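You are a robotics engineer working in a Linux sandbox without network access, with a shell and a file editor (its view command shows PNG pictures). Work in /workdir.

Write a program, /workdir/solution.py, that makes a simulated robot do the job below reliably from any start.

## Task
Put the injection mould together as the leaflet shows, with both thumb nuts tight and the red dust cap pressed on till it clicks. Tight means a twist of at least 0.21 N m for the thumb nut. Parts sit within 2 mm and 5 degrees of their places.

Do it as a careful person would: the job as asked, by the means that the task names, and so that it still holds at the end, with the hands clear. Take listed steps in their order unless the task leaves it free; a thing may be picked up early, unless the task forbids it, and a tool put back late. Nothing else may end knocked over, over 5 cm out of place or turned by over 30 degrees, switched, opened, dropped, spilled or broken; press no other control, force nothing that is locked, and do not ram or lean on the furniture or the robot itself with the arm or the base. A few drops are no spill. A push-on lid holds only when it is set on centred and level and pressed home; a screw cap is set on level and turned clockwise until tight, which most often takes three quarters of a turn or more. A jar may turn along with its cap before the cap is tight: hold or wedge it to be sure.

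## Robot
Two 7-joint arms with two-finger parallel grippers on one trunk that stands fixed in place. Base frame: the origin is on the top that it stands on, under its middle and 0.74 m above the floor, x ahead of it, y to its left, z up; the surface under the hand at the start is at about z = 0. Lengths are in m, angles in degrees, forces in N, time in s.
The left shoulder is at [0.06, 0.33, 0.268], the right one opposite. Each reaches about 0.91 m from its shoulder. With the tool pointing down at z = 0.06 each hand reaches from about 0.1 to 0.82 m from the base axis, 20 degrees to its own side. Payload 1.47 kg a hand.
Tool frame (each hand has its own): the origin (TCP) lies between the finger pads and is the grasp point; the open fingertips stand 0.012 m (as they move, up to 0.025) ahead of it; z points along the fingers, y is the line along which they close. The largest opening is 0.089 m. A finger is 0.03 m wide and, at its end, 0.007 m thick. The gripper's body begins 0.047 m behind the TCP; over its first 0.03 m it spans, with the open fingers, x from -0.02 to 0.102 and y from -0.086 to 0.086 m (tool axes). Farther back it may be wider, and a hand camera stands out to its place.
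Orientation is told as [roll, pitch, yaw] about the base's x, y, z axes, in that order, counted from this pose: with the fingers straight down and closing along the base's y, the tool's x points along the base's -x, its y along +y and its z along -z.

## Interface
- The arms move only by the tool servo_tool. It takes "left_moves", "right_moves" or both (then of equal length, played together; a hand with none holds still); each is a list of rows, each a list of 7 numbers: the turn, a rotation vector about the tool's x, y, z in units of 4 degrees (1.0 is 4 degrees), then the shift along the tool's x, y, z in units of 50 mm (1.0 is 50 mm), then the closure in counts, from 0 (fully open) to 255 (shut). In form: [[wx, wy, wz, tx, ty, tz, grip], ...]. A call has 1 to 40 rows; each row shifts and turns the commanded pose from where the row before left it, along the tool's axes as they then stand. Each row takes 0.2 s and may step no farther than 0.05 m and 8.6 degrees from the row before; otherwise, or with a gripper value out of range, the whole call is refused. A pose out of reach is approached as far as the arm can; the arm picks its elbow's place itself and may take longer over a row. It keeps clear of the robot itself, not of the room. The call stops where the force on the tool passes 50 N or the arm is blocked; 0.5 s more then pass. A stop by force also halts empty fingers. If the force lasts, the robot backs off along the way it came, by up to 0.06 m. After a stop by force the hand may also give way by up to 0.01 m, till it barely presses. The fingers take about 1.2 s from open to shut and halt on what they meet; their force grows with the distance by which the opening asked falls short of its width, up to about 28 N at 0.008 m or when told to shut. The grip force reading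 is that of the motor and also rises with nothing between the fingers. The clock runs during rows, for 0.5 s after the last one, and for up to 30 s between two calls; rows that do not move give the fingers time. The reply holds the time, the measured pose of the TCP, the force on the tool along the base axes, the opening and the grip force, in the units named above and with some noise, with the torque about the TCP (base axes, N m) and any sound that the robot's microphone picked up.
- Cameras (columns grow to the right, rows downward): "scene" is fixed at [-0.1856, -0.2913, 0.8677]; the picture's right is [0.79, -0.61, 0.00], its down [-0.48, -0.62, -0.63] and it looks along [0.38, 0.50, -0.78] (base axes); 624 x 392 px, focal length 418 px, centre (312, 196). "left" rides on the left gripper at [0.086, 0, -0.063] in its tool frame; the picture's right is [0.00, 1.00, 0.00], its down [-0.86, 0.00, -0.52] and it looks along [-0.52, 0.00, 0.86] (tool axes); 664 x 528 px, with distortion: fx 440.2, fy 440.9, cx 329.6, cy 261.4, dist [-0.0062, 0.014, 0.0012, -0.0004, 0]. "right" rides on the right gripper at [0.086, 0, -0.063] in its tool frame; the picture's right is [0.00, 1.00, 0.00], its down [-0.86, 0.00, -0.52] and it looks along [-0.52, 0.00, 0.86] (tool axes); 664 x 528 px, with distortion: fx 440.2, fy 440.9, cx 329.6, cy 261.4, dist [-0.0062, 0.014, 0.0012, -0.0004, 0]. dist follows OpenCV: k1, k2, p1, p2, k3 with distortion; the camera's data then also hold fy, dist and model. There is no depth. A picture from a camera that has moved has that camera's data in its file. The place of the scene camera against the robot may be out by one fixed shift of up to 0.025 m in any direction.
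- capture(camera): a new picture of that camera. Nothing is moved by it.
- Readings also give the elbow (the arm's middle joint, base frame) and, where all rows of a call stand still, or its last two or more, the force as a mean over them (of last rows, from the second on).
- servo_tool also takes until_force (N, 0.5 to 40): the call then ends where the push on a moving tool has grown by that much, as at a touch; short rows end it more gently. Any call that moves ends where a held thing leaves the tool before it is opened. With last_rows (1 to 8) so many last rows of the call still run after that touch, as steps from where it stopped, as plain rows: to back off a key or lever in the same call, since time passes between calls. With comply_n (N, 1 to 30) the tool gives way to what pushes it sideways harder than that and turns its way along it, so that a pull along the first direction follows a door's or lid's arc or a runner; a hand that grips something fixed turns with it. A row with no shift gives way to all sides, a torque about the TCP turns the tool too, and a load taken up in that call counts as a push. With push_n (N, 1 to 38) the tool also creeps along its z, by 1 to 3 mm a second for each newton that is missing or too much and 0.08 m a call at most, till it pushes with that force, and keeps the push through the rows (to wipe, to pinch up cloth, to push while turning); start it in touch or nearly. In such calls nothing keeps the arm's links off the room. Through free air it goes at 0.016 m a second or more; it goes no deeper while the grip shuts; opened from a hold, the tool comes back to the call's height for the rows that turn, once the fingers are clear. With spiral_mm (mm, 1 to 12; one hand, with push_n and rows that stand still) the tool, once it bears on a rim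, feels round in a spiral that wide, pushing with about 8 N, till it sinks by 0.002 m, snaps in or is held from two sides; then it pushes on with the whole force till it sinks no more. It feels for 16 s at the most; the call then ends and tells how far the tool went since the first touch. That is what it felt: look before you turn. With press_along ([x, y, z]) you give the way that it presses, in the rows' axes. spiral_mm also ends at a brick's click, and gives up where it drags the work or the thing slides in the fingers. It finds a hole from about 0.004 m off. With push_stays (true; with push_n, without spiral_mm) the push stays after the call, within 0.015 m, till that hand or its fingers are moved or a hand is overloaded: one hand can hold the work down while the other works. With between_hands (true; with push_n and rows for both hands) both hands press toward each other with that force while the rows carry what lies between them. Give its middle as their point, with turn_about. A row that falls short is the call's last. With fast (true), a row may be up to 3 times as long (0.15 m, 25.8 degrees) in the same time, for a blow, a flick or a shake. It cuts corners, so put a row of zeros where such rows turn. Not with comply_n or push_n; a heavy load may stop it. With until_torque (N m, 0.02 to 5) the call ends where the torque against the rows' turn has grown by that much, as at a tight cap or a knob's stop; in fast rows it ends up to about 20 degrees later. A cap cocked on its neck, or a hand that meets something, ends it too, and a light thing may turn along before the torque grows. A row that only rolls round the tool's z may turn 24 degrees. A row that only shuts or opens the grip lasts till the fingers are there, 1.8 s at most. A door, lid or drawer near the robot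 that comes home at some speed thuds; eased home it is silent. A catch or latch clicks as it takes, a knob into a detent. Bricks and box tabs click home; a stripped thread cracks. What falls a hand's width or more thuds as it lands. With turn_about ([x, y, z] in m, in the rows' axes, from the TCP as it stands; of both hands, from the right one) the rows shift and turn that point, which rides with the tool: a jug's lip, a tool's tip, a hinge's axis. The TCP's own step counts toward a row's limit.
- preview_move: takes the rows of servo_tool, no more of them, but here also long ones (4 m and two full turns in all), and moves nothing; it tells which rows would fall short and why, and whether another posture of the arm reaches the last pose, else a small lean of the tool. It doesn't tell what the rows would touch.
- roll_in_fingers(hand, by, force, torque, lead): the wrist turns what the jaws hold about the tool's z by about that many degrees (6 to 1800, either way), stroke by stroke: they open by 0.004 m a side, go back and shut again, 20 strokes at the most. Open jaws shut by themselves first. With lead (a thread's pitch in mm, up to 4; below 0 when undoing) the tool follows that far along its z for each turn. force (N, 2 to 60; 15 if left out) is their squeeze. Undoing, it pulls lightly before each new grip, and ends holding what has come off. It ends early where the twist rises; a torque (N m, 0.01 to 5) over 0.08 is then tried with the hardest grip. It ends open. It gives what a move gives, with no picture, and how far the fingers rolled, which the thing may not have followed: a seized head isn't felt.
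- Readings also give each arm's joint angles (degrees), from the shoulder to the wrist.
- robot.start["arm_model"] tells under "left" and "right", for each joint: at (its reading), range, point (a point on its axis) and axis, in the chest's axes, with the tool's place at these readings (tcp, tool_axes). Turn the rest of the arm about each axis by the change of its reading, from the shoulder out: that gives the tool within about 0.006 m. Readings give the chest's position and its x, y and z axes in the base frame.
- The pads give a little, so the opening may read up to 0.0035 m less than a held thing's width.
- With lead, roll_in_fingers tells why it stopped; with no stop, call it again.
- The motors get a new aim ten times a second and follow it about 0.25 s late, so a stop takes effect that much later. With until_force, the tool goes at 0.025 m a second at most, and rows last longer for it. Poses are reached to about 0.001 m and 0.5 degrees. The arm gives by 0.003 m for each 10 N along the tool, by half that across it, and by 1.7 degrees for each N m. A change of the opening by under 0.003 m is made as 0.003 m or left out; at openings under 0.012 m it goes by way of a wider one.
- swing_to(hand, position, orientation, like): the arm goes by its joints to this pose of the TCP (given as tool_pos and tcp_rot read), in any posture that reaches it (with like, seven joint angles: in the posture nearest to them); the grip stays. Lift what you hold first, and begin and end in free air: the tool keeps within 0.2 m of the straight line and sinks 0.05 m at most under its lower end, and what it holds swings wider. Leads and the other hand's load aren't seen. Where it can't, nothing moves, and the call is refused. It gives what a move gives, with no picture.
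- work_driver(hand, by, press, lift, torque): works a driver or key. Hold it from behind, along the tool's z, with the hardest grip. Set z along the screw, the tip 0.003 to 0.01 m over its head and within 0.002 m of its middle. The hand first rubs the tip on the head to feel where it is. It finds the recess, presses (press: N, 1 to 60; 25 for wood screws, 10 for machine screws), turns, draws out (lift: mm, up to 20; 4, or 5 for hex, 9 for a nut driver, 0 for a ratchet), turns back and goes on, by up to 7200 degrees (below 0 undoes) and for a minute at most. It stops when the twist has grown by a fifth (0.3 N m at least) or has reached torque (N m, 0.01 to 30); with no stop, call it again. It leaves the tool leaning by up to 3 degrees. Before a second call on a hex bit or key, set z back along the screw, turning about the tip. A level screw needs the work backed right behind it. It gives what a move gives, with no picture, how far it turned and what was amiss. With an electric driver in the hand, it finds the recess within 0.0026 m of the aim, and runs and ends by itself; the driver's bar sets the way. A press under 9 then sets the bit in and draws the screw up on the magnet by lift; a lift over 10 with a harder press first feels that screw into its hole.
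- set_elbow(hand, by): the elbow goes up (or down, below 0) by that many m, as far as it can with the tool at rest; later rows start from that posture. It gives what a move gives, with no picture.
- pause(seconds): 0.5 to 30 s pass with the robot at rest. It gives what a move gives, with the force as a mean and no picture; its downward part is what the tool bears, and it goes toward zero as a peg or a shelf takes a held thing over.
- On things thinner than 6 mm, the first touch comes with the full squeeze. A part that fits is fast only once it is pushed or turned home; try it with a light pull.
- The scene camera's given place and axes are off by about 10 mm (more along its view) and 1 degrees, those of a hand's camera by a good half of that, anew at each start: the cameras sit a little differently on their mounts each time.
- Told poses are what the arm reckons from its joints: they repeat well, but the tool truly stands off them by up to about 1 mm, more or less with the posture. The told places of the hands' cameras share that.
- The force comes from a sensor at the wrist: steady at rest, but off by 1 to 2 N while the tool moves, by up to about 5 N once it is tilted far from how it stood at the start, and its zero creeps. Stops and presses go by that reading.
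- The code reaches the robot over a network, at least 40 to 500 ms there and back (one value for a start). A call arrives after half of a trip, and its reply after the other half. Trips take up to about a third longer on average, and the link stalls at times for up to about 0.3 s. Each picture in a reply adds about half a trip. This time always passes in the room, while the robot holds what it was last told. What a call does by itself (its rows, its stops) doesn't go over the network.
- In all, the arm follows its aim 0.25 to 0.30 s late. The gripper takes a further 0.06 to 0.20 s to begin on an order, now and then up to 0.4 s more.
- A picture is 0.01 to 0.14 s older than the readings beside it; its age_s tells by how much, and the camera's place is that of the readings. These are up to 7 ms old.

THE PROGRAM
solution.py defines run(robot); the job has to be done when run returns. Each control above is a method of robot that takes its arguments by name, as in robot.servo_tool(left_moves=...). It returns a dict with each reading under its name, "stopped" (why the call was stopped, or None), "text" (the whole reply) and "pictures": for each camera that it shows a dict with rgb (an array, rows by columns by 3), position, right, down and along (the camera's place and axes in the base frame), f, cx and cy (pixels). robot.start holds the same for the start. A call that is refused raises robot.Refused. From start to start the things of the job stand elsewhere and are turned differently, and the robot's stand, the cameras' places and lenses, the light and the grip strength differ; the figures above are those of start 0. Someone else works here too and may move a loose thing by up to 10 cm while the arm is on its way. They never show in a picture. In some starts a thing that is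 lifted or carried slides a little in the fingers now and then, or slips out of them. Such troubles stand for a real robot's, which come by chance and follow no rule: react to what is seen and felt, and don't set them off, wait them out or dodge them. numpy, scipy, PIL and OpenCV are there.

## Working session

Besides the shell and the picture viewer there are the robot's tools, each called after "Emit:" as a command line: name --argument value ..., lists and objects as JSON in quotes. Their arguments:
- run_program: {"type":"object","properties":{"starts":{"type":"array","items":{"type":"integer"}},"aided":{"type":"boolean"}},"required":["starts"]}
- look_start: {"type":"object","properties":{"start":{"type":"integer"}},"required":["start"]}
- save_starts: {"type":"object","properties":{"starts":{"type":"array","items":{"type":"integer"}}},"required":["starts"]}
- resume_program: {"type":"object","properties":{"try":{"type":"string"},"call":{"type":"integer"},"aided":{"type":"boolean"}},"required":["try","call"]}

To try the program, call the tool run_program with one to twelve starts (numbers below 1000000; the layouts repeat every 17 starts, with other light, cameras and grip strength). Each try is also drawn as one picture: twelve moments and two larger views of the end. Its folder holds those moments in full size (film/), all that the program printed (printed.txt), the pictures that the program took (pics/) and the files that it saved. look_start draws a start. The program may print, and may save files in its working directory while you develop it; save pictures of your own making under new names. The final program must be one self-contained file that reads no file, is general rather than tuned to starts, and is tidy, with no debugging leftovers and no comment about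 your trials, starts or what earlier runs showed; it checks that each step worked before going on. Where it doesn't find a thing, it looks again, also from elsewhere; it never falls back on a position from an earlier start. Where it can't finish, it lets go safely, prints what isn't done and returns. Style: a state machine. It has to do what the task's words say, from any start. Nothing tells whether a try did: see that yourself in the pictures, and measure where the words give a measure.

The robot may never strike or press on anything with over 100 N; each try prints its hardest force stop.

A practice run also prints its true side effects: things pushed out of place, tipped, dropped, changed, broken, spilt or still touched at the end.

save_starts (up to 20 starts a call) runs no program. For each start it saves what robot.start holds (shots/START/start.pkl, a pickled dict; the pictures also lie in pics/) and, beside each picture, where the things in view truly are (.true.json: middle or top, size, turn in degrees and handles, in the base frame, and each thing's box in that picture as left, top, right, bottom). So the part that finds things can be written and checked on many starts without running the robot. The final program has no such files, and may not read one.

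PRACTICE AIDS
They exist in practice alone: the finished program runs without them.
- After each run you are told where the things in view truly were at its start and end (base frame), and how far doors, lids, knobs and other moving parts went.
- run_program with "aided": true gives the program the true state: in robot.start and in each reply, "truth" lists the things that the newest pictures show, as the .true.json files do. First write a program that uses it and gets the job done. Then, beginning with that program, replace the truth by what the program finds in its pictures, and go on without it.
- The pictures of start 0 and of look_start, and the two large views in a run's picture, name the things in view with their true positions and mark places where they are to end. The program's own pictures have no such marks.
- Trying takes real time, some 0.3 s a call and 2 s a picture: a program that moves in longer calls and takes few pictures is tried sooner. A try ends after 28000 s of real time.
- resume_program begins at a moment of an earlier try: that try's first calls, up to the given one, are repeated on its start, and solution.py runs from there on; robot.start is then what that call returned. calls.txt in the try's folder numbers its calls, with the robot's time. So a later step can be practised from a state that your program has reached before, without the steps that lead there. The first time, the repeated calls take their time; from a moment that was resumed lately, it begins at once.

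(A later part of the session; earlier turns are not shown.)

Emit:
run_program --starts '[100,101,102,103,104,105,106,107,108,109,110,111]' --aided false

```text
start 100: the program ran to its end; ended at 1623 s after 690 calls; force stops 0; side effects: none; picture: runs/033_start100/film.png
truly, at the start (base frame, m): guide pillar middle [0.232, -0.05, 0.021], turned -144.0 degrees; guide pillar middle [0.336, 0.053, 0.021], turned 22.0 degrees; guide pillar middle [0.102, 0.145, 0.021], turned 98.0 degrees; guide pillar middle [0.426, 0.221, 0.021], turned 146.0 degrees; core insert middle [0.323, -0.017, 0.016], turned -77.0 degrees; core pin middle [0.335, -0.444, 0.027], turned -88.0 degrees; core insert middle [0.355, 0.127, 0.016], turned 30.0 degrees; core pin middle [0.337, -0.488, 0.027], turned -88.0 degrees; cavity plate middle [0.406, -0.257, 0.01], turned -117.0 degrees; sprue bush middle [0.2, -0.267, 0.02], turned -129.0 degrees; locating ring middle [0.186, -0.177, 0.005], turned -42.0 degrees; dust cap middle [0.477, -0.568, 0.006], turned -59.0 degrees; thumb nut middle [0.167, -0.554, 0.009], turned 6.0 degrees; thumb nut middle [0.285, -0.617, 0.009], turned 125.0 degrees; mould leaflet middle [0.608, -0.206, 0.133], turned -90.0 degrees; pillar block middle [0.26, 0.105, 0.008], turned -90.0 degrees
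truly, at the end (base frame, m): guide pillar middle [0.264, -0.124, 0.033], turned -141.0 degrees; guide pillar middle [0.296, -0.124, 0.033], turned 22.0 degrees; guide pillar middle [0.264, -0.236, 0.033], turned 8.0 degrees; guide pillar middle [0.296, -0.236, 0.033], turned 72.0 degrees; core insert middle [0.28, -0.153, 0.028], turned -92.0 degrees; core pin middle [0.28, -0.153, 0.034], turned 3.0 degrees; core pin middle [0.28, -0.207, 0.034], turned 2.0 degrees; cavity plate middle [0.28, -0.18, 0.04], turned -90.0 degrees; sprue bush middle [0.28, -0.18, 0.05], turned -114.0 degrees; locating ring middle [0.281, -0.18, 0.055], turned -13.0 degrees; dust cap middle [0.28, -0.18, 0.067], turned 31.0 degrees; thumb nut middle [0.28, -0.263, 0.059], turned 59.0 degrees; thumb nut middle [0.28, -0.097, 0.059], turned 117.0 degrees
grasp: something is in the way of the cavity plate
The mould is assembled.

start 101: the program ran to its end; ended at 1365 s after 659 calls; force stops 0; side effects: none; picture: runs/033_start101/film.png
truly, at the start (base frame, m): guide pillar middle [0.093, 0.233, 0.021], turned 16.0 degrees; guide pillar middle [0.304, 0.191, 0.021], turned -179.0 degrees; guide pillar middle [0.265, 0.123, 0.021], turned -146.0 degrees; guide pillar middle [0.456, 0.154, 0.021], turned 155.0 degrees; core insert middle [0.337, 0.311, 0.016], turned 97.0 degrees; core insert middle [0.454, 0.224, 0.016], turned 145.0 degrees; cavity plate middle [0.373, -0.008, 0.01], turned -80.0 degrees; sprue bush middle [0.434, -0.283, 0.02], turned -116.0 degrees; locating ring middle [0.176, -0.322, 0.005], turned -34.0 degrees; dust cap middle [0.471, -0.195, 0.006], turned 103.0 degrees; thumb nut middle [0.378, -0.156, 0.009], turned 41.0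 degrees; thumb nut middle [0.204, -0.142, 0.009], turned -137.0 degrees; mould leaflet middle [0.609, -0.03, 0.133], turned -90.0 degrees; pin block middle [0.286, -0.291, 0.008], turned -87.0 degrees; pillar block middle [0.26, 0.255, 0.008], turned -90.0 degrees
truly, at the end (base frame, m): guide pillar middle [0.264, -0.086, 0.033], turned 62.0 degrees; guide pillar middle [0.264, 0.026, 0.033], turned 91.0 degrees; guide pillar middle [0.296, 0.026, 0.033], turned -161.0 degrees; guide pillar middle [0.296, -0.086, 0.033], turned 95.0 degrees; core insert middle [0.28, -0.057, 0.028], turned 81.0 degrees; core pin middle [0.28, -0.003, 0.034], turned -72.0 degrees; core pin middle [0.28, -0.057, 0.034], turned -26.0 degrees; cavity plate middle [0.28, -0.03, 0.04], turned -90.0 degrees; sprue bush middle [0.28, -0.03, 0.05], turned -86.0 degrees; locating ring middle [0.281, -0.03, 0.055], turned -95.0 degrees; dust cap middle [0.28, -0.03, 0.067], turned 74.0 degrees; thumb nut middle [0.28, 0.053, 0.059], turned 67.0 degrees; thumb nut middle [0.28, -0.113, 0.059], turned -131.0 degrees
The mould is assembled.

start 102: the program ran to its end; ended at 1420 s after 682 calls; force stops 0; side effects: none; picture: runs/033_start102/film.png
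truly, at the start (base frame, m): guide pillar middle [0.208, 0.408, 0.021], turned 39.0 degrees; guide pillar middle [0.398, 0.354, 0.021], turned 14.0 degrees; guide pillar middle [0.363, 0.325, 0.021], turned -121.0 degrees; guide pillar middle [0.111, 0.232, 0.021], turned 126.0 degrees; core insert middle [0.471, 0.138, 0.016], turned 174.0 degrees; core insert middle [0.541, 0.395, 0.016], turned 73.0 degrees; cavity plate middle [0.391, 0.099, 0.01], turned -81.0 degrees; sprue bush middle [0.137, 0.021, 0.02], turned -2.0 degrees; locating ring middle [0.45, -0.172, 0.005], turned 39.0 degrees; dust cap middle [0.478, -0.005, 0.006], turned -84.0 degrees; thumb nut middle [0.108, -0.16, 0.009], turned -108.0 degrees; thumb nut middle [0.436, -0.083, 0.009], turned -143.0 degrees; mould leaflet middle [0.609, 0.12, 0.133], turned -90.0 degrees; pillar block middle [0.26, 0.405, 0.008], turned -90.0 degrees; pin block middle [0.26, -0.145, 0.008], turned -90.0 degrees
truly, at the end (base frame, m): guide pillar middle [0.264, 0.176, 0.033], turned -21.0 degrees; guide pillar middle [0.296, 0.064, 0.033], turned -60.0 degrees; guide pillar middle [0.296, 0.176, 0.033], turned 149.0 degrees; guide pillar middle [0.264, 0.064, 0.033], turned -68.0 degrees; core pin middle [0.279, 0.147, 0.034], turned -75.0 degrees; core pin middle [0.28, 0.092, 0.034], turned -30.0 degrees; cavity plate middle [0.279, 0.12, 0.04], turned -90.0 degrees; locating ring middle [0.28, 0.12, 0.055], turned 100.0 degrees; dust cap middle [0.28, 0.12, 0.067], turned -99.0 degrees; thumb nut middle [0.28, 0.037, 0.059], turned -97.0 degrees; thumb nut middle [0.28, 0.203, 0.059], turned -76.0 degrees
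grasp: the sprue bush is not in the fingers
The mould is assembled.

start 103: the program ran to its end; ended at 1231 s after 628 calls; force stops 0; side effects: none; picture: runs/033_start103/film.png
truly, at the start (base frame, m): guide pillar middle [0.354, 0.373, 0.021], turned 11.0 degrees; guide pillar middle [0.21, 0.195, 0.021], turned -170.0 degrees; guide pillar middle [0.36, 0.435, 0.021], turned -59.0 degrees; guide pillar middle [0.361, 0.525, 0.021], turned 157.0 degrees; core insert middle [0.415, 0.338, 0.016], turned 125.0 degrees; core pin middle [0.328, -0.045, 0.027], turned -127.0 degrees; core insert middle [0.161, 0.573, 0.016], turned -118.0 degrees; core pin middle [0.302, -0.081, 0.027], turned -127.0 degrees; cavity plate middle [0.412, 0.17, 0.01], turned -86.0 degrees; sprue bush middle [0.103, -0.011, 0.02], turned 12.0 degrees; locating ring middle [0.35, -0.2, 0.005], turned -112.0 degrees; dust cap middle [0.449, -0.096, 0.006], turned -159.0 degrees; thumb nut middle [0.165, -0.202, 0.009], turned -143.0 degrees; thumb nut middle [0.162, 0.061, 0.009], turned -89.0 degrees; mould leaflet middle [0.597, 0.203, 0.133], turned -87.0 degrees; pin block middle [0.3, -0.084, 0.008], turned -127.0 degrees
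truly, at the end (base frame, m): guide pillar middle [0.296, 0.176, 0.033], turned -19.0 degrees; guide pillar middle [0.264, 0.176, 0.033], turned -170.0 degrees; guide pillar middle [0.296, 0.064, 0.033], turned -134.0 degrees; guide pillar middle [0.264, 0.064, 0.033], turned 67.0 degrees; core insert middle [0.28, 0.147, 0.028], turned 96.0 degrees; core pin middle [0.28, 0.093, 0.034], turned -100.0 degrees; core insert middle [0.28, 0.093, 0.028], turned 136.0 degrees; core pin middle [0.28, 0.147, 0.034], turned -71.0 degrees; cavity plate middle [0.28, 0.12, 0.04], turned -90.0 degrees; sprue bush middle [0.28, 0.12, 0.05], turned 103.0 degrees; locating ring middle [0.28, 0.12, 0.055], turned -81.0 degrees; dust cap middle [0.28, 0.12, 0.067], turned -144.0 degrees; thumb nut middle [0.28, 0.037, 0.059], turned -100.0 degrees; thumb nut middle [0.28, 0.203, 0.059], turned -156.0 degrees
The mould is assembled.

start 104: the program ran to its end; ended at 1373 s after 617 calls; force stops 0; side effects: none; picture: runs/033_start104/film.png
truly, at the start (base frame, m): guide pillar middle [0.196, 0.564, 0.021], turned -101.0 degrees; guide pillar middle [0.348, 0.474, 0.021], turned -113.0 degrees; guide pillar middle [0.315, 0.489, 0.021], turned 29.0 degrees; core insert middle [0.201, 0.37, 0.016], turned 166.0 degrees; core pin middle [0.337, -0.038, 0.027], turned -125.0 degrees; core insert middle [0.426, 0.448, 0.016], turned -30.0 degrees; core pin middle [0.312, -0.074, 0.027], turned -125.0 degrees; cavity plate middle [0.42, 0.24, 0.01], turned 65.0 degrees; sprue bush middle [0.18, 0.188, 0.02], turned 153.0 degrees; locating ring middle [0.277, 0.036, 0.005], turned -148.0 degrees; dust cap middle [0.097, 0.111, 0.006], turned -78.0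 degrees; thumb nut middle [0.414, -0.195, 0.009], turned -66.0 degrees; thumb nut middle [0.448, -0.026, 0.009], turned -63.0 degrees; pillar block middle [0.26, 0.505, 0.008], turned -90.0 degrees; pin block middle [0.31, -0.077, 0.008], turned -125.0 degrees; mould leaflet middle [0.612, 0.208, 0.133], turned -87.0 degrees
truly, at the end (base frame, m): guide pillar middle [0.264, 0.276, 0.033], turned 169.0 degrees; guide pillar middle [0.296, 0.164, 0.033], turned 172.0 degrees; guide pillar middle [0.264, 0.164, 0.033], turned -19.0 degrees; guide pillar middle [0.296, 0.276, 0.033], turned -58.0 degrees; core insert middle [0.28, 0.194, 0.028], turned 111.0 degrees; core pin middle [0.28, 0.247, 0.034], turned -36.0 degrees; core insert middle [0.28, 0.247, 0.028], turned -29.0 degrees; core pin middle [0.28, 0.193, 0.034], turned -36.0 degrees; cavity plate middle [0.28, 0.22, 0.04], turned 90.0 degrees; sprue bush middle [0.28, 0.221, 0.05], turned 19.0 degrees; locating ring middle [0.28, 0.221, 0.055], turned -88.0 degrees; dust cap middle [0.28, 0.221, 0.068], turned -48.0 degrees; thumb nut middle [0.28, 0.137, 0.059], turned -2.0 degrees; thumb nut middle [0.28, 0.303, 0.059], turned -119.0 degrees
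grasp: the thumb nut is not in the fingers
The mould is assembled.

start 105: the program ran to its end; ended at 1763 s after 921 calls; force stops 0; side effects: none; picture: runs/033_start105/film.png
truly, at the start (base frame, m): guide pillar middle [0.458, 0.184, 0.021], turned 35.0 degrees; guide pillar middle [0.408, 0.089, 0.021], turned -91.0 degrees; guide pillar middle [0.44, 0.141, 0.021], turned 103.0 degrees; core pin middle [0.265, -0.319, 0.027], turned -82.0 degrees; core insert middle [0.406, 0.205, 0.016], turned -96.0 degrees; core pin middle [0.271, -0.363, 0.027], turned -82.0 degrees; cavity plate middle [0.368, -0.092, 0.01], turned -86.0 degrees; sprue bush middle [0.338, -0.4, 0.02], turned 70.0 degrees; locating ring middle [0.173, -0.367, 0.005], turned -124.0 degrees; dust cap middle [0.455, -0.18, 0.006], turned 27.0 degrees; thumb nut middle [0.46, 0.07, 0.009], turned -129.0 degrees; thumb nut middle [0.375, -0.293, 0.009], turned -141.0 degrees; mould leaflet middle [0.609, -0.034, 0.133], turned -89.0 degrees; pillar block middle [0.26, 0.205, 0.008], turned -90.0 degrees; pin block middle [0.272, -0.367, 0.008], turned -82.0 degrees
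truly, at the end (base frame, m): guide pillar middle [0.264, -0.136, 0.033], turned -107.0 degrees; guide pillar middle [0.296, -0.136, 0.033], turned -83.0 degrees; core insert middle [0.28, -0.107, 0.028], turned 113.0 degrees; core pin middle [0.28, -0.108, 0.034], turned -35.0 degrees; cavity plate middle [0.28, -0.08, 0.04], turned -90.0 degrees; sprue bush middle [0.281, -0.08, 0.05], turned 41.0 degrees; locating ring middle [0.28, -0.08, 0.055], turned -49.0 degrees; dust cap middle [0.281, -0.08, 0.067], turned 42.0 degrees; thumb nut middle [0.28, -0.163, 0.059], turned -135.0 degrees
carry: stopped in row 3 (left hand): the held thing left the tool; the commanded pose is now the measured one
recover: the guide pillar is not in the fingers
carry: stopped (right hand): the held thing left the tool; the commanded pose is now the measured one
recover: the thumb nut is not in the fingers
carry: it found no way there; nothing moved
carry: no clear way
carry: no clear way
carry: no clear way
carry: stopped (left hand): the held thing left the tool; the commanded pose is now the measured one
recover: the thumb nut is not in the fingers
carry: stopped in row 1 (left hand): the held thing left the tool; the commanded pose is now the measured one
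recover: the thumb nut is not in the fingers
carry: no clear way
carry: no clear way
grasp: the thumb nut is not in the fingers
The mould is assembled.

start 106: the program ran to its end; ended at 1339 s after 629 calls; force stops 0; side effects: none; picture: runs/033_start106/film.png
truly, at the start (base frame, m): guide pillar middle [0.325, 0.275, 0.021], turned 4.0 degrees; core insert middle [0.403, 0.282, 0.016], turned 8.0 degrees; core insert middle [0.444, 0.472, 0.016], turned 169.0 degrees; cavity plate middle [0.395, 0.037, 0.01], turned 67.0 degrees; sprue bush middle [0.091, -0.149, 0.02], turned -29.0 degrees; locating ring middle [0.419, -0.185, 0.005], turned -167.0 degrees; dust cap middle [0.174, 0.008, 0.006], turned -114.0 degrees; thumb nut middle [0.191, 0.136, 0.009], turned 45.0 degrees; thumb nut middle [0.347, -0.135, 0.009], turned -55.0 degrees; mould leaflet middle [0.589, 0.179, 0.133], turned -94.0 degrees; pillar block middle [0.26, 0.405, 0.008], turned -90.0 degrees; pin block middle [0.281, -0.184, 0.008], turned -85.0 degrees
truly, at the end (base frame, m): guide pillar middle [0.296, 0.176, 0.033], turned -26.0 degrees; guide pillar middle [0.264, 0.064, 0.033], turned 83.0 degrees; guide pillar middle [0.296, 0.064, 0.033], turned 179.0 degrees; guide pillar middle [0.264, 0.176, 0.033], turned -168.0 degrees; core pin middle [0.28, 0.147, 0.034], turned 7.0 degrees; core insert middle [0.28, 0.093, 0.028], turned 30.0 degrees; core pin middle [0.28, 0.093, 0.034], turned 25.0 degrees; cavity plate middle [0.28, 0.12, 0.04], turned 90.0 degrees; locating ring middle [0.28, 0.12, 0.055], turned -166.0 degrees; dust cap middle [0.28, 0.12, 0.067], turned -72.0 degrees; thumb nut middle [0.28, 0.037, 0.059], turned 7.0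 degrees; thumb nut middle [0.28, 0.203, 0.059], turned -2.0 degrees
The mould is assembled.

start 107: the program ran to its end; ended at 1311 s after 642 calls; force stops 0; side effects: none; picture: runs/033_start107/film.png
truly, at the start (base frame, m): guide pillar middle [0.168, 0.249, 0.021], turned 83.0 degrees; guide pillar middle [0.392, 0.272, 0.021], turned 135.0 degrees; guide pillar middle [0.276, 0.451, 0.021], turned 160.0 degrees; guide pillar middle [0.142, 0.046, 0.021], turned 144.0 degrees; core insert middle [0.183, 0.093, 0.016], turned 3.0 degrees; core insert middle [0.118, 0.136, 0.016], turned -10.0 degrees; cavity plate middle [0.389, -0.062, 0.01], turned 86.0 degrees; sprue bush middle [0.266, -0.187, 0.02], turned 16.0 degrees; locating ring middle [0.432, 0.173, 0.005], turned -33.0 degrees; dust cap middle [0.275, -0.251, 0.006], turned -50.0 degrees; thumb nut middle [0.455, -0.365, 0.009], turned -21.0 degrees; thumb nut middle [0.4, -0.243, 0.009], turned -45.0 degrees; mould leaflet middle [0.595, -0.105, 0.133], turned -94.0 degrees; pin block middle [0.15, -0.123, 0.008], turned -88.0 degrees; pillar block middle [0.26, 0.305, 0.008], turned -90.0 degrees
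truly, at the end (base frame, m): guide pillar middle [0.264, -0.036, 0.033], turned 113.0 degrees; guide pillar middle [0.296, 0.076, 0.033], turned 46.0 degrees; guide pillar middle [0.264, 0.076, 0.033], turned 24.0 degrees; guide pillar middle [0.296, -0.036, 0.033], turned 69.0 degrees; core insert middle [0.28, -0.007, 0.028], turned -12.0 degrees; core pin middle [0.279, 0.047, 0.034], turned -43.0 degrees; core pin middle [0.28, -0.007, 0.034], turned -43.0 degrees; cavity plate middle [0.28, 0.02, 0.04], turned 90.0 degrees; locating ring middle [0.28, 0.02, 0.055], turned -47.0 degrees; dust cap middle [0.281, 0.02, 0.068], turned 25.0 degrees; thumb nut middle [0.28, -0.063, 0.059], turned 65.0 degrees; thumb nut middle [0.28, 0.103, 0.059], turned 21.0 degrees
grasp: the thumb nut is not in the fingers
The mould is assembled.

start 108: the program ran to its end; ended at 1437 s after 629 calls; force stops 0; side effects: none; picture: runs/033_start108/film.png
truly, at the start (base frame, m): guide pillar middle [0.17, 0.264, 0.021], turned 170.0 degrees; guide pillar middle [0.185, 0.012, 0.021], turned 135.0 degrees; guide pillar middle [0.149, 0.004, 0.021], turned 39.0 degrees; guide pillar middle [0.484, 0.177, 0.021], turned 124.0 degrees; core insert middle [0.338, 0.171, 0.016], turned 129.0 degrees; core pin middle [0.33, -0.32, 0.027], turned -111.0 degrees; core insert middle [0.5, 0.118, 0.016], turned -178.0 degrees; core pin middle [0.315, -0.361, 0.027], turned -111.0 degrees; cavity plate middle [0.368, -0.073, 0.01], turned -90.0 degrees; sprue bush middle [0.344, -0.244, 0.02], turned 58.0 degrees; locating ring middle [0.459, -0.409, 0.005], turned 112.0 degrees; dust cap middle [0.439, -0.136, 0.006], turned -52.0 degrees; thumb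 nut middle [0.231, -0.209, 0.009], turned -70.0 degrees; mould leaflet middle [0.6, -0.146, 0.133], turned -90.0 degrees; pillar block middle [0.26, 0.205, 0.008], turned -90.0 degrees; pin block middle [0.313, -0.365, 0.008], turned -111.0 degrees
truly, at the end (base frame, m): guide pillar middle [0.264, -0.136, 0.033], turned -83.0 degrees; guide pillar middle [0.264, -0.024, 0.033], turned -135.0 degrees; guide pillar middle [0.296, -0.136, 0.033], turned -51.0 degrees; guide pillar middle [0.296, -0.024, 0.033], turned 94.0 degrees; core pin middle [0.28, -0.053, 0.034], turned -20.0 degrees; core pin middle [0.28, -0.107, 0.034], turned -41.0 degrees; cavity plate middle [0.28, -0.079, 0.04], turned -90.0 degrees; sprue bush middle [0.28, -0.079, 0.05], turned 73.0 degrees; locating ring middle [0.28, -0.079, 0.055], turned 82.0 degrees; dust cap middle [0.28, -0.079, 0.067], turned -67.0 degrees; thumb nut middle [0.28, -0.163, 0.059], turned -58.0 degrees; thumb nut middle [0.28, 0.003, 0.059], turned -20.0 degrees
The mould is assembled.

start 109: the program ran to its end; ended at 1176 s after 597 calls; force stops 0; side effects: none; picture: runs/033_start109/film.png
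truly, at the start (base frame, m): guide pillar middle [0.406, 0.316, 0.021], turned 126.0 degrees; guide pillar middle [0.406, 0.376, 0.021], turned -170.0 degrees; guide pillar middle [0.327, -0.01, 0.021], turned 131.0 degrees; guide pillar middle [0.133, 0.036, 0.021], turned 4.0 degrees; core insert middle [0.429, 0.208, 0.016], turned -101.0 degrees; core pin middle [0.346, -0.123, 0.027], turned -119.0 degrees; core insert middle [0.324, 0.137, 0.016], turned -171.0 degrees; cavity plate middle [0.413, 0.051, 0.01], turned -82.0 degrees; sprue bush middle [0.108, -0.011, 0.02], turned 95.0 degrees; locating ring middle [0.331, -0.289, 0.005], turned -118.0 degrees; dust cap middle [0.434, -0.353, 0.006], turned -123.0 degrees; thumb nut middle [0.369, -0.448, 0.009], turned -92.0 degrees; thumb nut middle [0.233, -0.124, 0.009], turned -143.0 degrees; pin block middle [0.323, -0.165, 0.008], turned -119.0 degrees; mould leaflet middle [0.598, 0.098, 0.133], turned -90.0 degrees; pillar block middle [0.26, 0.305, 0.008], turned -90.0 degrees
truly, at the end (base frame, m): guide pillar middle [0.264, -0.036, 0.033], turned 49.0 degrees; guide pillar middle [0.296, -0.036, 0.033], turned -79.0 degrees; core insert middle [0.28, -0.008, 0.028], turned -132.0 degrees; core pin middle [0.28, -0.008, 0.034], turned -74.0 degrees; cavity plate middle [0.28, 0.02, 0.04], turned -90.0 degrees; locating ring middle [0.28, 0.02, 0.055], turned -117.0 degrees; dust cap middle [0.28, 0.02, 0.067], turned -48.0 degrees; thumb nut middle [0.28, 0.103, 0.059], turned -70.0 degrees; thumb nut middle [0.28, -0.063, 0.059], turned -138.0 degrees
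The mould is assembled.

start 110: the program ran to its end; ended at 1217 s after 612 calls; force stops 0; side effects: none; picture: runs/033_start110/film.png
truly, at the start (base frame, m): guide pillar middle [0.406, 0.307, 0.021], turned 11.0 degrees; guide pillar middle [0.214, 0.179, 0.021], turned 102.0 degrees; guide pillar middle [0.236, 0.46, 0.021], turned 20.0 degrees; guide pillar middle [0.187, 0.409, 0.021], turned 37.0 degrees; core insert middle [0.172, 0.089, 0.016], turned -109.0 degrees; core pin middle [0.258, -0.211, 0.027], turned -89.0 degrees; core insert middle [0.35, 0.379, 0.016], turned 69.0 degrees; core pin middle [0.259, -0.255, 0.027], turned -89.0 degrees; cavity plate middle [0.343, -0.213, 0.01], turned 89.0 degrees; sprue bush middle [0.459, -0.369, 0.02], turned 116.0 degrees; locating ring middle [0.19, 0.024, 0.005], turned 26.0 degrees; dust cap middle [0.151, -0.263, 0.006], turned 37.0 degrees; thumb nut middle [0.377, -0.069, 0.009], turned -161.0 degrees; thumb nut middle [0.387, -0.37, 0.009], turned -157.0 degrees; mould leaflet middle [0.554, 0.054, 0.133], turned -86.0 degrees; pillar block middle [0.26, 0.305, 0.008], turned -90.0 degrees
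truly, at the end (base frame, m): guide pillar middle [0.296, 0.076, 0.033], turned -19.0 degrees; guide pillar middle [0.296, -0.036, 0.033], turned 108.0 degrees; guide pillar middle [0.264, 0.076, 0.033], turned 19.0 degrees; guide pillar middle [0.264, -0.036, 0.033], turned -36.0 degrees; core pin middle [0.28, 0.047, 0.034], turned -58.0 degrees; core insert middle [0.28, -0.007, 0.028], turned -69.0 degrees; core pin middle [0.28, -0.007, 0.034], turned -13.0 degrees; cavity plate middle [0.28, 0.021, 0.04], turned 90.0 degrees; locating ring middle [0.281, 0.02, 0.055], turned 14.0 degrees; dust cap middle [0.28, 0.02, 0.067], turned -54.0 degrees; thumb nut middle [0.28, -0.063, 0.059], turned -169.0 degrees; thumb nut middle [0.28, 0.103, 0.059], turned -74.0 degrees
The mould is assembled.

start 111: the program ran to its end; ended at 1291 s after 597 calls; force stops 0; side effects: none; picture: runs/033_start111/film.png
truly, at the start (base frame, m): guide pillar middle [0.197, -0.014, 0.021], turned 27.0 degrees; guide pillar middle [0.32, 0.04, 0.021], turned 142.0 degrees; guide pillar middle [0.46, 0.077, 0.021], turned -130.0 degrees; guide pillar middle [0.437, -0.146, 0.021], turned -83.0 degrees; core insert middle [0.429, 0.213, 0.016], turned 22.0 degrees; core pin middle [0.211, -0.351, 0.027], turned -115.0 degrees; core insert middle [0.373, 0.027, 0.016], turned -53.0 degrees; cavity plate middle [0.158, -0.151, 0.01], turned 109.0 degrees; sprue bush middle [0.372, -0.237, 0.02], turned 31.0 degrees; locating ring middle [0.554, -0.367, 0.005], turned 69.0 degrees; dust cap middle [0.322, -0.36, 0.006], turned 60.0 degrees; thumb nut middle [0.397, -0.431, 0.009], turned 49.0 degrees; thumb nut middle [0.388, -0.496, 0.009], turned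 -65.0 degrees; mould leaflet middle [0.611, -0.033, 0.133], turned -90.0 degrees; pin block middle [0.191, -0.394, 0.008], turned -115.0 degrees; pillar block middle [0.26, 0.155, 0.008], turned -90.0 degrees
truly, at the end (base frame, m): guide pillar middle [0.296, -0.186, 0.033], turned 82.0 degrees; guide pillar middle [0.264, -0.186, 0.033], turned -113.0 degrees; core insert middle [0.28, -0.157, 0.028], turned -83.0 degrees; core pin middle [0.28, -0.103, 0.034], turned -69.0 degrees; core insert middle [0.28, -0.103, 0.028], turned -53.0 degrees; core pin middle [0.28, -0.157, 0.034], turned -9.0 degrees; cavity plate middle [0.28, -0.13, 0.04], turned 90.0 degrees; locating ring middle [0.281, -0.13, 0.055], turned 54.0 degrees; dust cap middle [0.281, -0.13, 0.067], turned 135.0 degrees; thumb nut middle [0.28, -0.047, 0.059], turned 102.0 degrees; thumb nut middle [0.28, -0.213, 0.059], turned -58.0 degrees
The mould is assembled.
```

```bash
cd /workdir; cp solution.py old/final_033.py; ls runs/033_start105 runs/033_start105/film; ls runs/033_start105/pics | wc -l; cat runs/033_start105/printed.txt; head -5 runs/033_start105/calls.txt; grep -c roll_in runs/033_start*/calls.txt
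```

```text
runs/033_start105:
calls.txt
film
film.png
pics
printed.txt
solution.py

runs/033_start105/film:
00_0s.png
01_45s.png
02_81s.png
03_133s.png
04_246s.png
05_383s.png
06_524s.png
07_719s.png
08_983s.png
09_1224s.png
10_1434s.png
11_1763s.png
276
carry: stopped in row 3 (left hand): the held thing left the tool; the commanded pose is now the measured one
recover: the guide pillar is not in the fingers
carry: stopped (right hand): the held thing left the tool; the commanded pose is now the measured one
recover: the thumb nut is not in the fingers
carry: it found no way there; nothing moved
carry: no clear way
carry: no clear way
carry: no clear way
carry: stopped (left hand): the held thing left the tool; the commanded pose is now the measured one
recover: the thumb nut is not in the fingers
carry: stopped in row 1 (left hand): the held thing left the tool; the commanded pose is now the measured one
recover: the thumb nut is not in the fingers
carry: no clear way
carry: no clear way
grasp: the thumb nut is not in the fingers
The mould is assembled.
1 2.6 s swing_to
2 4.0 s swing_to
3 5.2 s swing_to
4 7.8 s swing_to
5 10.6 s swing_to
runs/033_start100/calls.txt:6
runs/033_start101/calls.txt:6
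runs/033_start102/calls.txt:5
runs/033_start103/calls.txt:5
runs/033_start104/calls.txt:6
runs/033_start105/calls.txt:5
runs/033_start106/calls.txt:5
runs/033_start107/calls.txt:6
runs/033_start108/calls.txt:6
runs/033_start109/calls.txt:4
runs/033_start110/calls.txt:5
runs/033_start111/calls.txt:6
```

View /workdir/runs/033_start105/film.png

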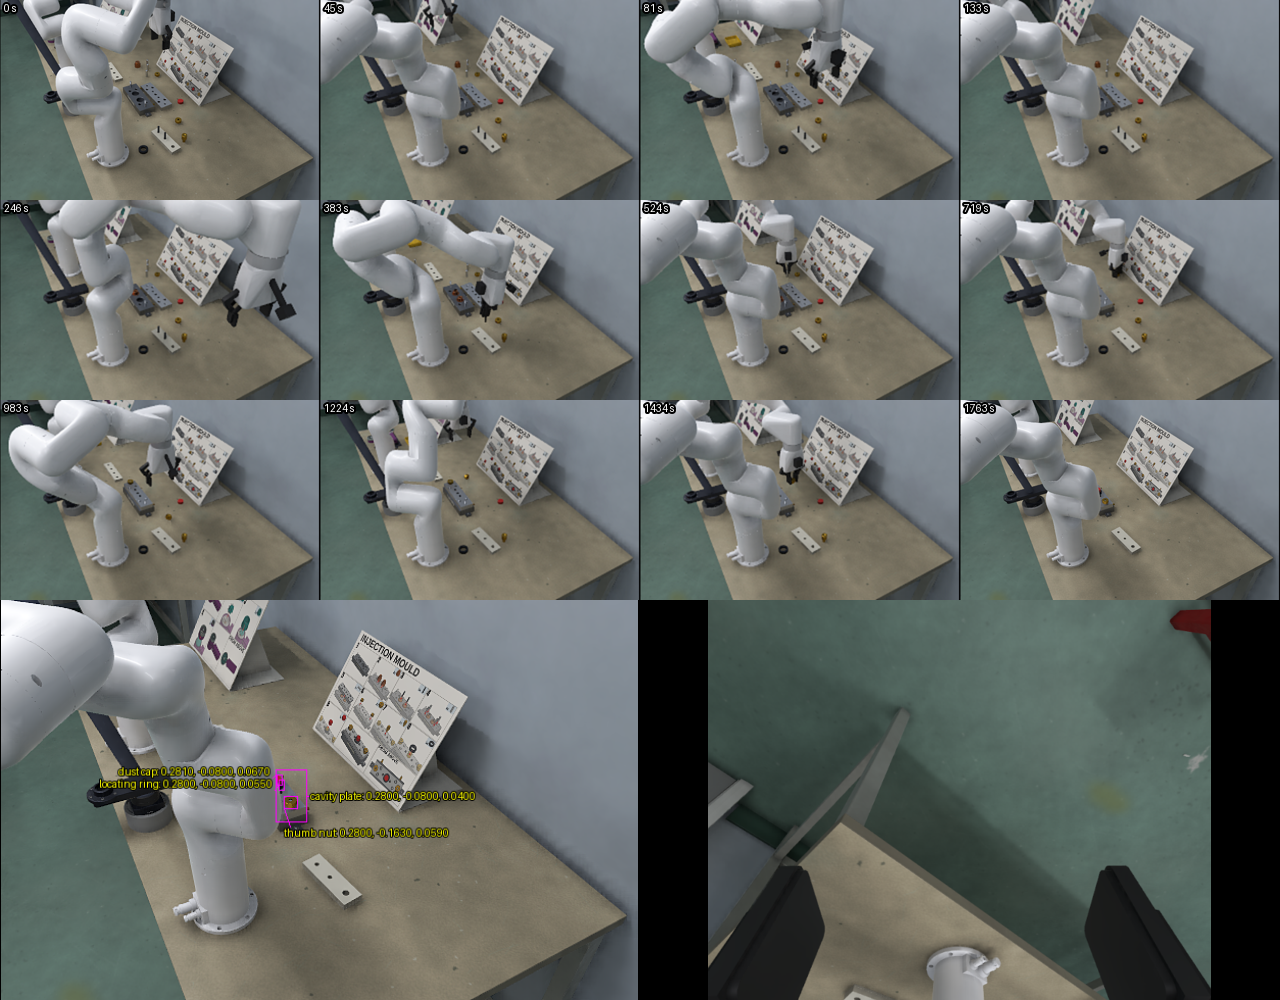

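```bash
cd /workdir && ls runs/033_start105/pics | tail -8; cat runs/033_start105/pics/$(ls runs/033_start105/pics | grep json | tail -1) | head -c 600; tail -22 runs/033_start105/calls.txt
```

```text
962_right.json
962_right.png
967_right.json
967_right.png
978_right.json
978_right.png
981_right.json
981_right.png
{"position": [0.2809, -0.2007, 0.2424], "right": [-1.0, -0.006, -0.0029], "down": [-0.0067, 0.8547, 0.5191], "along": [-0.0005, 0.5191, -0.8547], "f": 440.2, "cx": 329.6, "cy": 261.4, "fy": 440.9, "dist": [-0.0062, 0.014, 0.0012, -0.0004, 0], "model": "radial", "age_s": 0.042}899 1730.9 s servo_tool
900 1732.0 s servo_tool
901 1733.0 s pause
902 1733.1 s capture
903 1735.0 s swing_to
904 1735.1 s preview_move
905 1736.5 s servo_tool
906 1738.1 s servo_tool
907 1740.7 s servo_tool
908 1741.8 s pause
909 1743.7 s servo_tool
910 1745.3 s swing_to
911 1747.3 s servo_tool
912 1748.4 s pause
913 1748.5 s capture
914 1752.7 s swing_to
915 1753.8 s pause
916 1753.9 s capture
917 1756.1 s swing_to
918 1758.5 s swing_to
919 1761.0 s swing_to
920 1762.7 s swing_to
```

```bash
cd /workdir && cat > endview.py <<'P'
import sys,glob,json,cv2,numpy as np
def tiles(run,idx):
    fs=sorted(glob.glob(run+'/pics/*.png'),key=lambda f:int(f.split('/')[-1].split('_')[0]))
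    return [cv2.imread(fs[i]) for i in idx]
runs=sorted(glob.glob(f'runs/{sys.argv[1]}_start*'))
out=[]
for r in runs:
    a,b=[t[20:420,190:470] for t in tiles(r,(-2,-1))]
    t=np.hstack([a,b]);cv2.putText(t,r.split('start')[1],(5,25),0,0.9,(0,255,255),2);out.append(t)
while len(out)%6: out.append(out[0]*0)
for k in range(len(out)//6):
    o=out[6*k:6*k+6];cv2.imwrite(f'tmp/end{k}.png',np.vstack([np.hstack(o[:3]),np.hstack(o[3:])]))
P
python3 endview.py 033
```

```text
(no output)
```

View /workdir/tmp/end0.png

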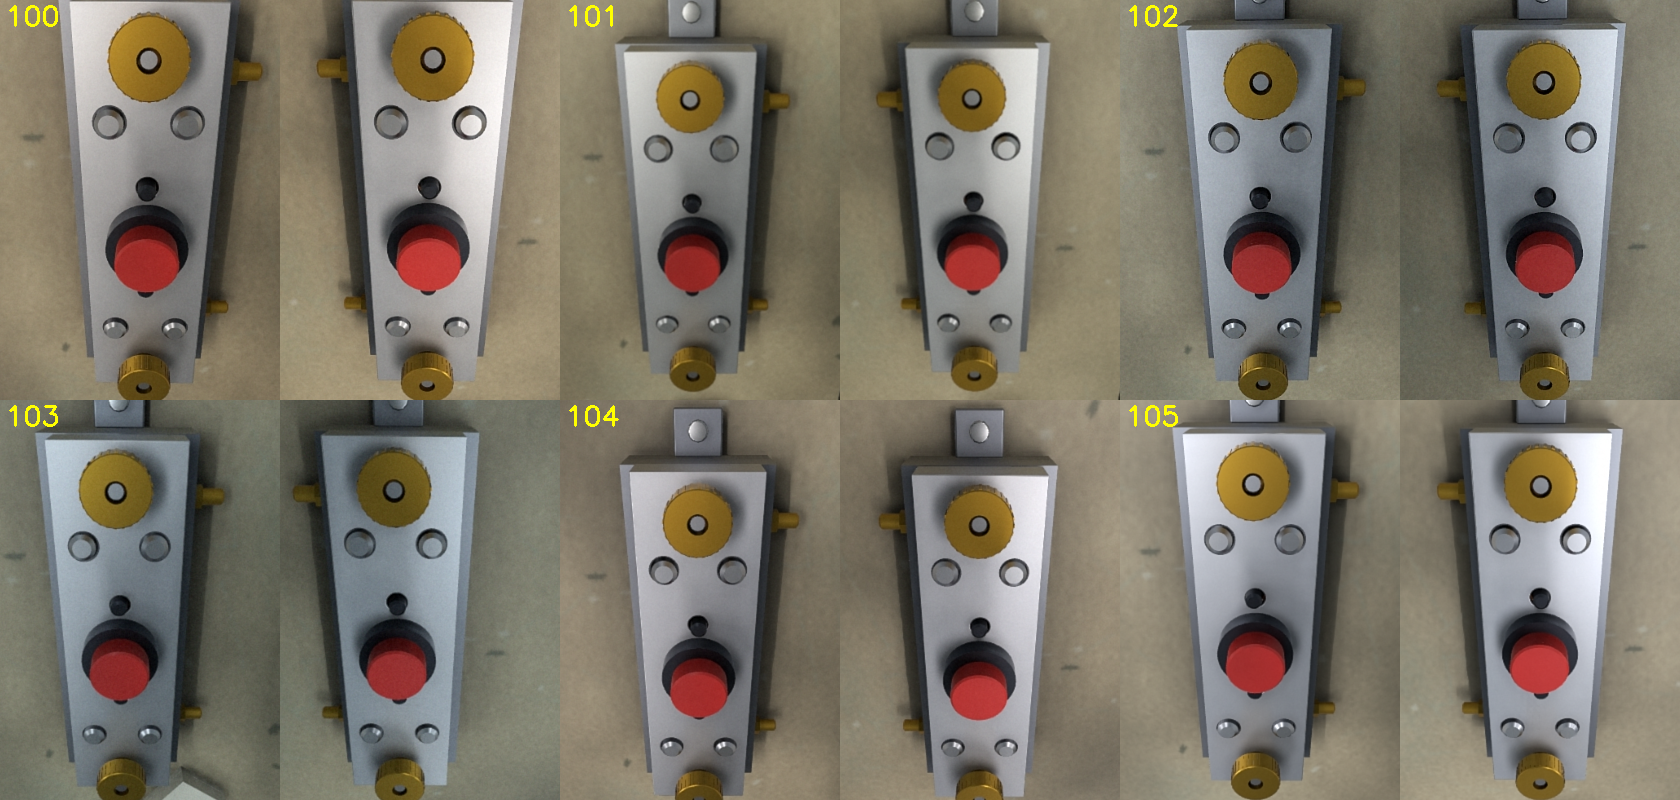

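View /workdir/tmp/end1.png

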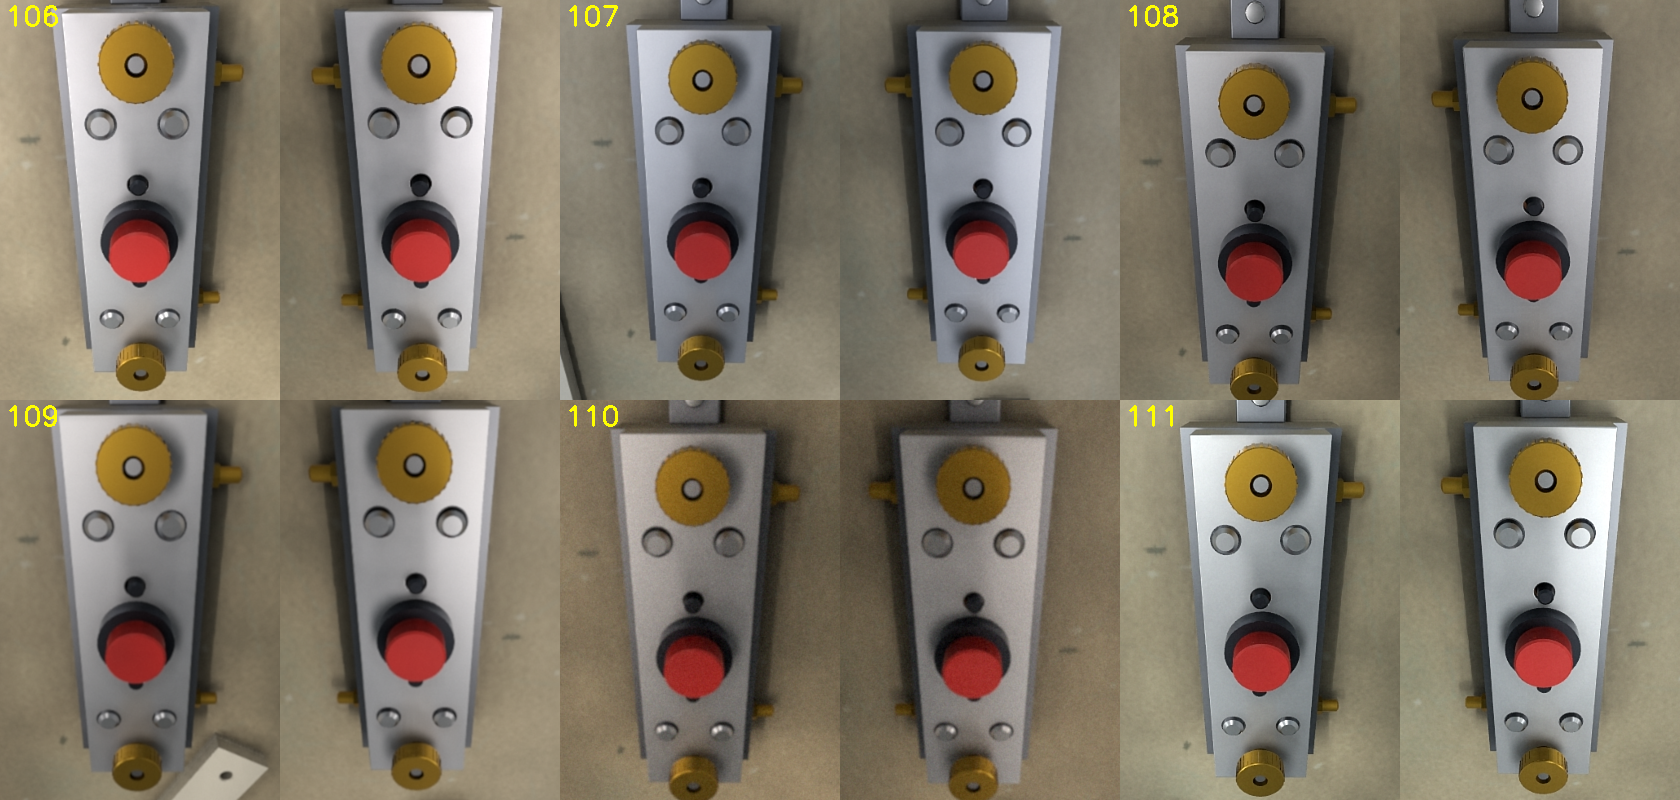

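```bash
cd /workdir && cat > setb.py <<'P'
import sys,glob,json,cv2,numpy as np
out=[]
for r in sorted(glob.glob(f'runs/{sys.argv[1]}_start*')):
    calls=[l.split() for l in open(r+'/calls.txt')]; names=[c[3] for c in calls]
    fs=sorted(glob.glob(r+'/pics/*.png'),key=lambda f:int(f.split('/')[-1].split('_')[0]))
    fs=[f for f in fs if not f.split('/')[-1].startswith('000')]
    caps=[i for i,n in enumerate(names) if n=='capture']
    if len(caps)!=len(fs): print(r,len(caps),len(fs)); 
    for k,i in enumerate(caps):
        if names[i+1:i+4]==['servo_tool','pause','servo_tool']:
            print(r,calls[i],fs[k])
            t=np.hstack([cv2.resize(cv2.imread(fs[j]),None,fx=.55,fy=.55,interpolation=cv2.INTER_AREA) for j in (k-1,k,k+1,k+2)])
            cv2.putText(t,r.split('start')[1]+' '+calls[i][1],(5,25),0,0.9,(0,255,255),2);out.append(t)
if out: cv2.imwrite('tmp/setb.png',np.vstack(out[:6]))
P
python3 setb.py 033
```

```text
runs/033_start100 ['407', '813.5', 's', 'capture'] runs/033_start100/pics/455_right.png
runs/033_start102 ['515', '1130.1', 's', 'capture'] runs/033_start102/pics/568_left.png
runs/033_start104 ['383', '677.3', 's', 'capture'] runs/033_start104/pics/430_right.png
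runs/033_start105 ['294', '474.1', 's', 'capture'] runs/033_start105/pics/336_left.png
runs/033_start105 ['605', '1113.3', 's', 'capture'] runs/033_start105/pics/662_left.png
runs/033_start105 ['744', '1372.3', 's', 'capture'] runs/033_start105/pics/805_left.png
runs/033_start107 ['398', '651.1', 's', 'capture'] runs/033_start107/pics/445_right.png
```

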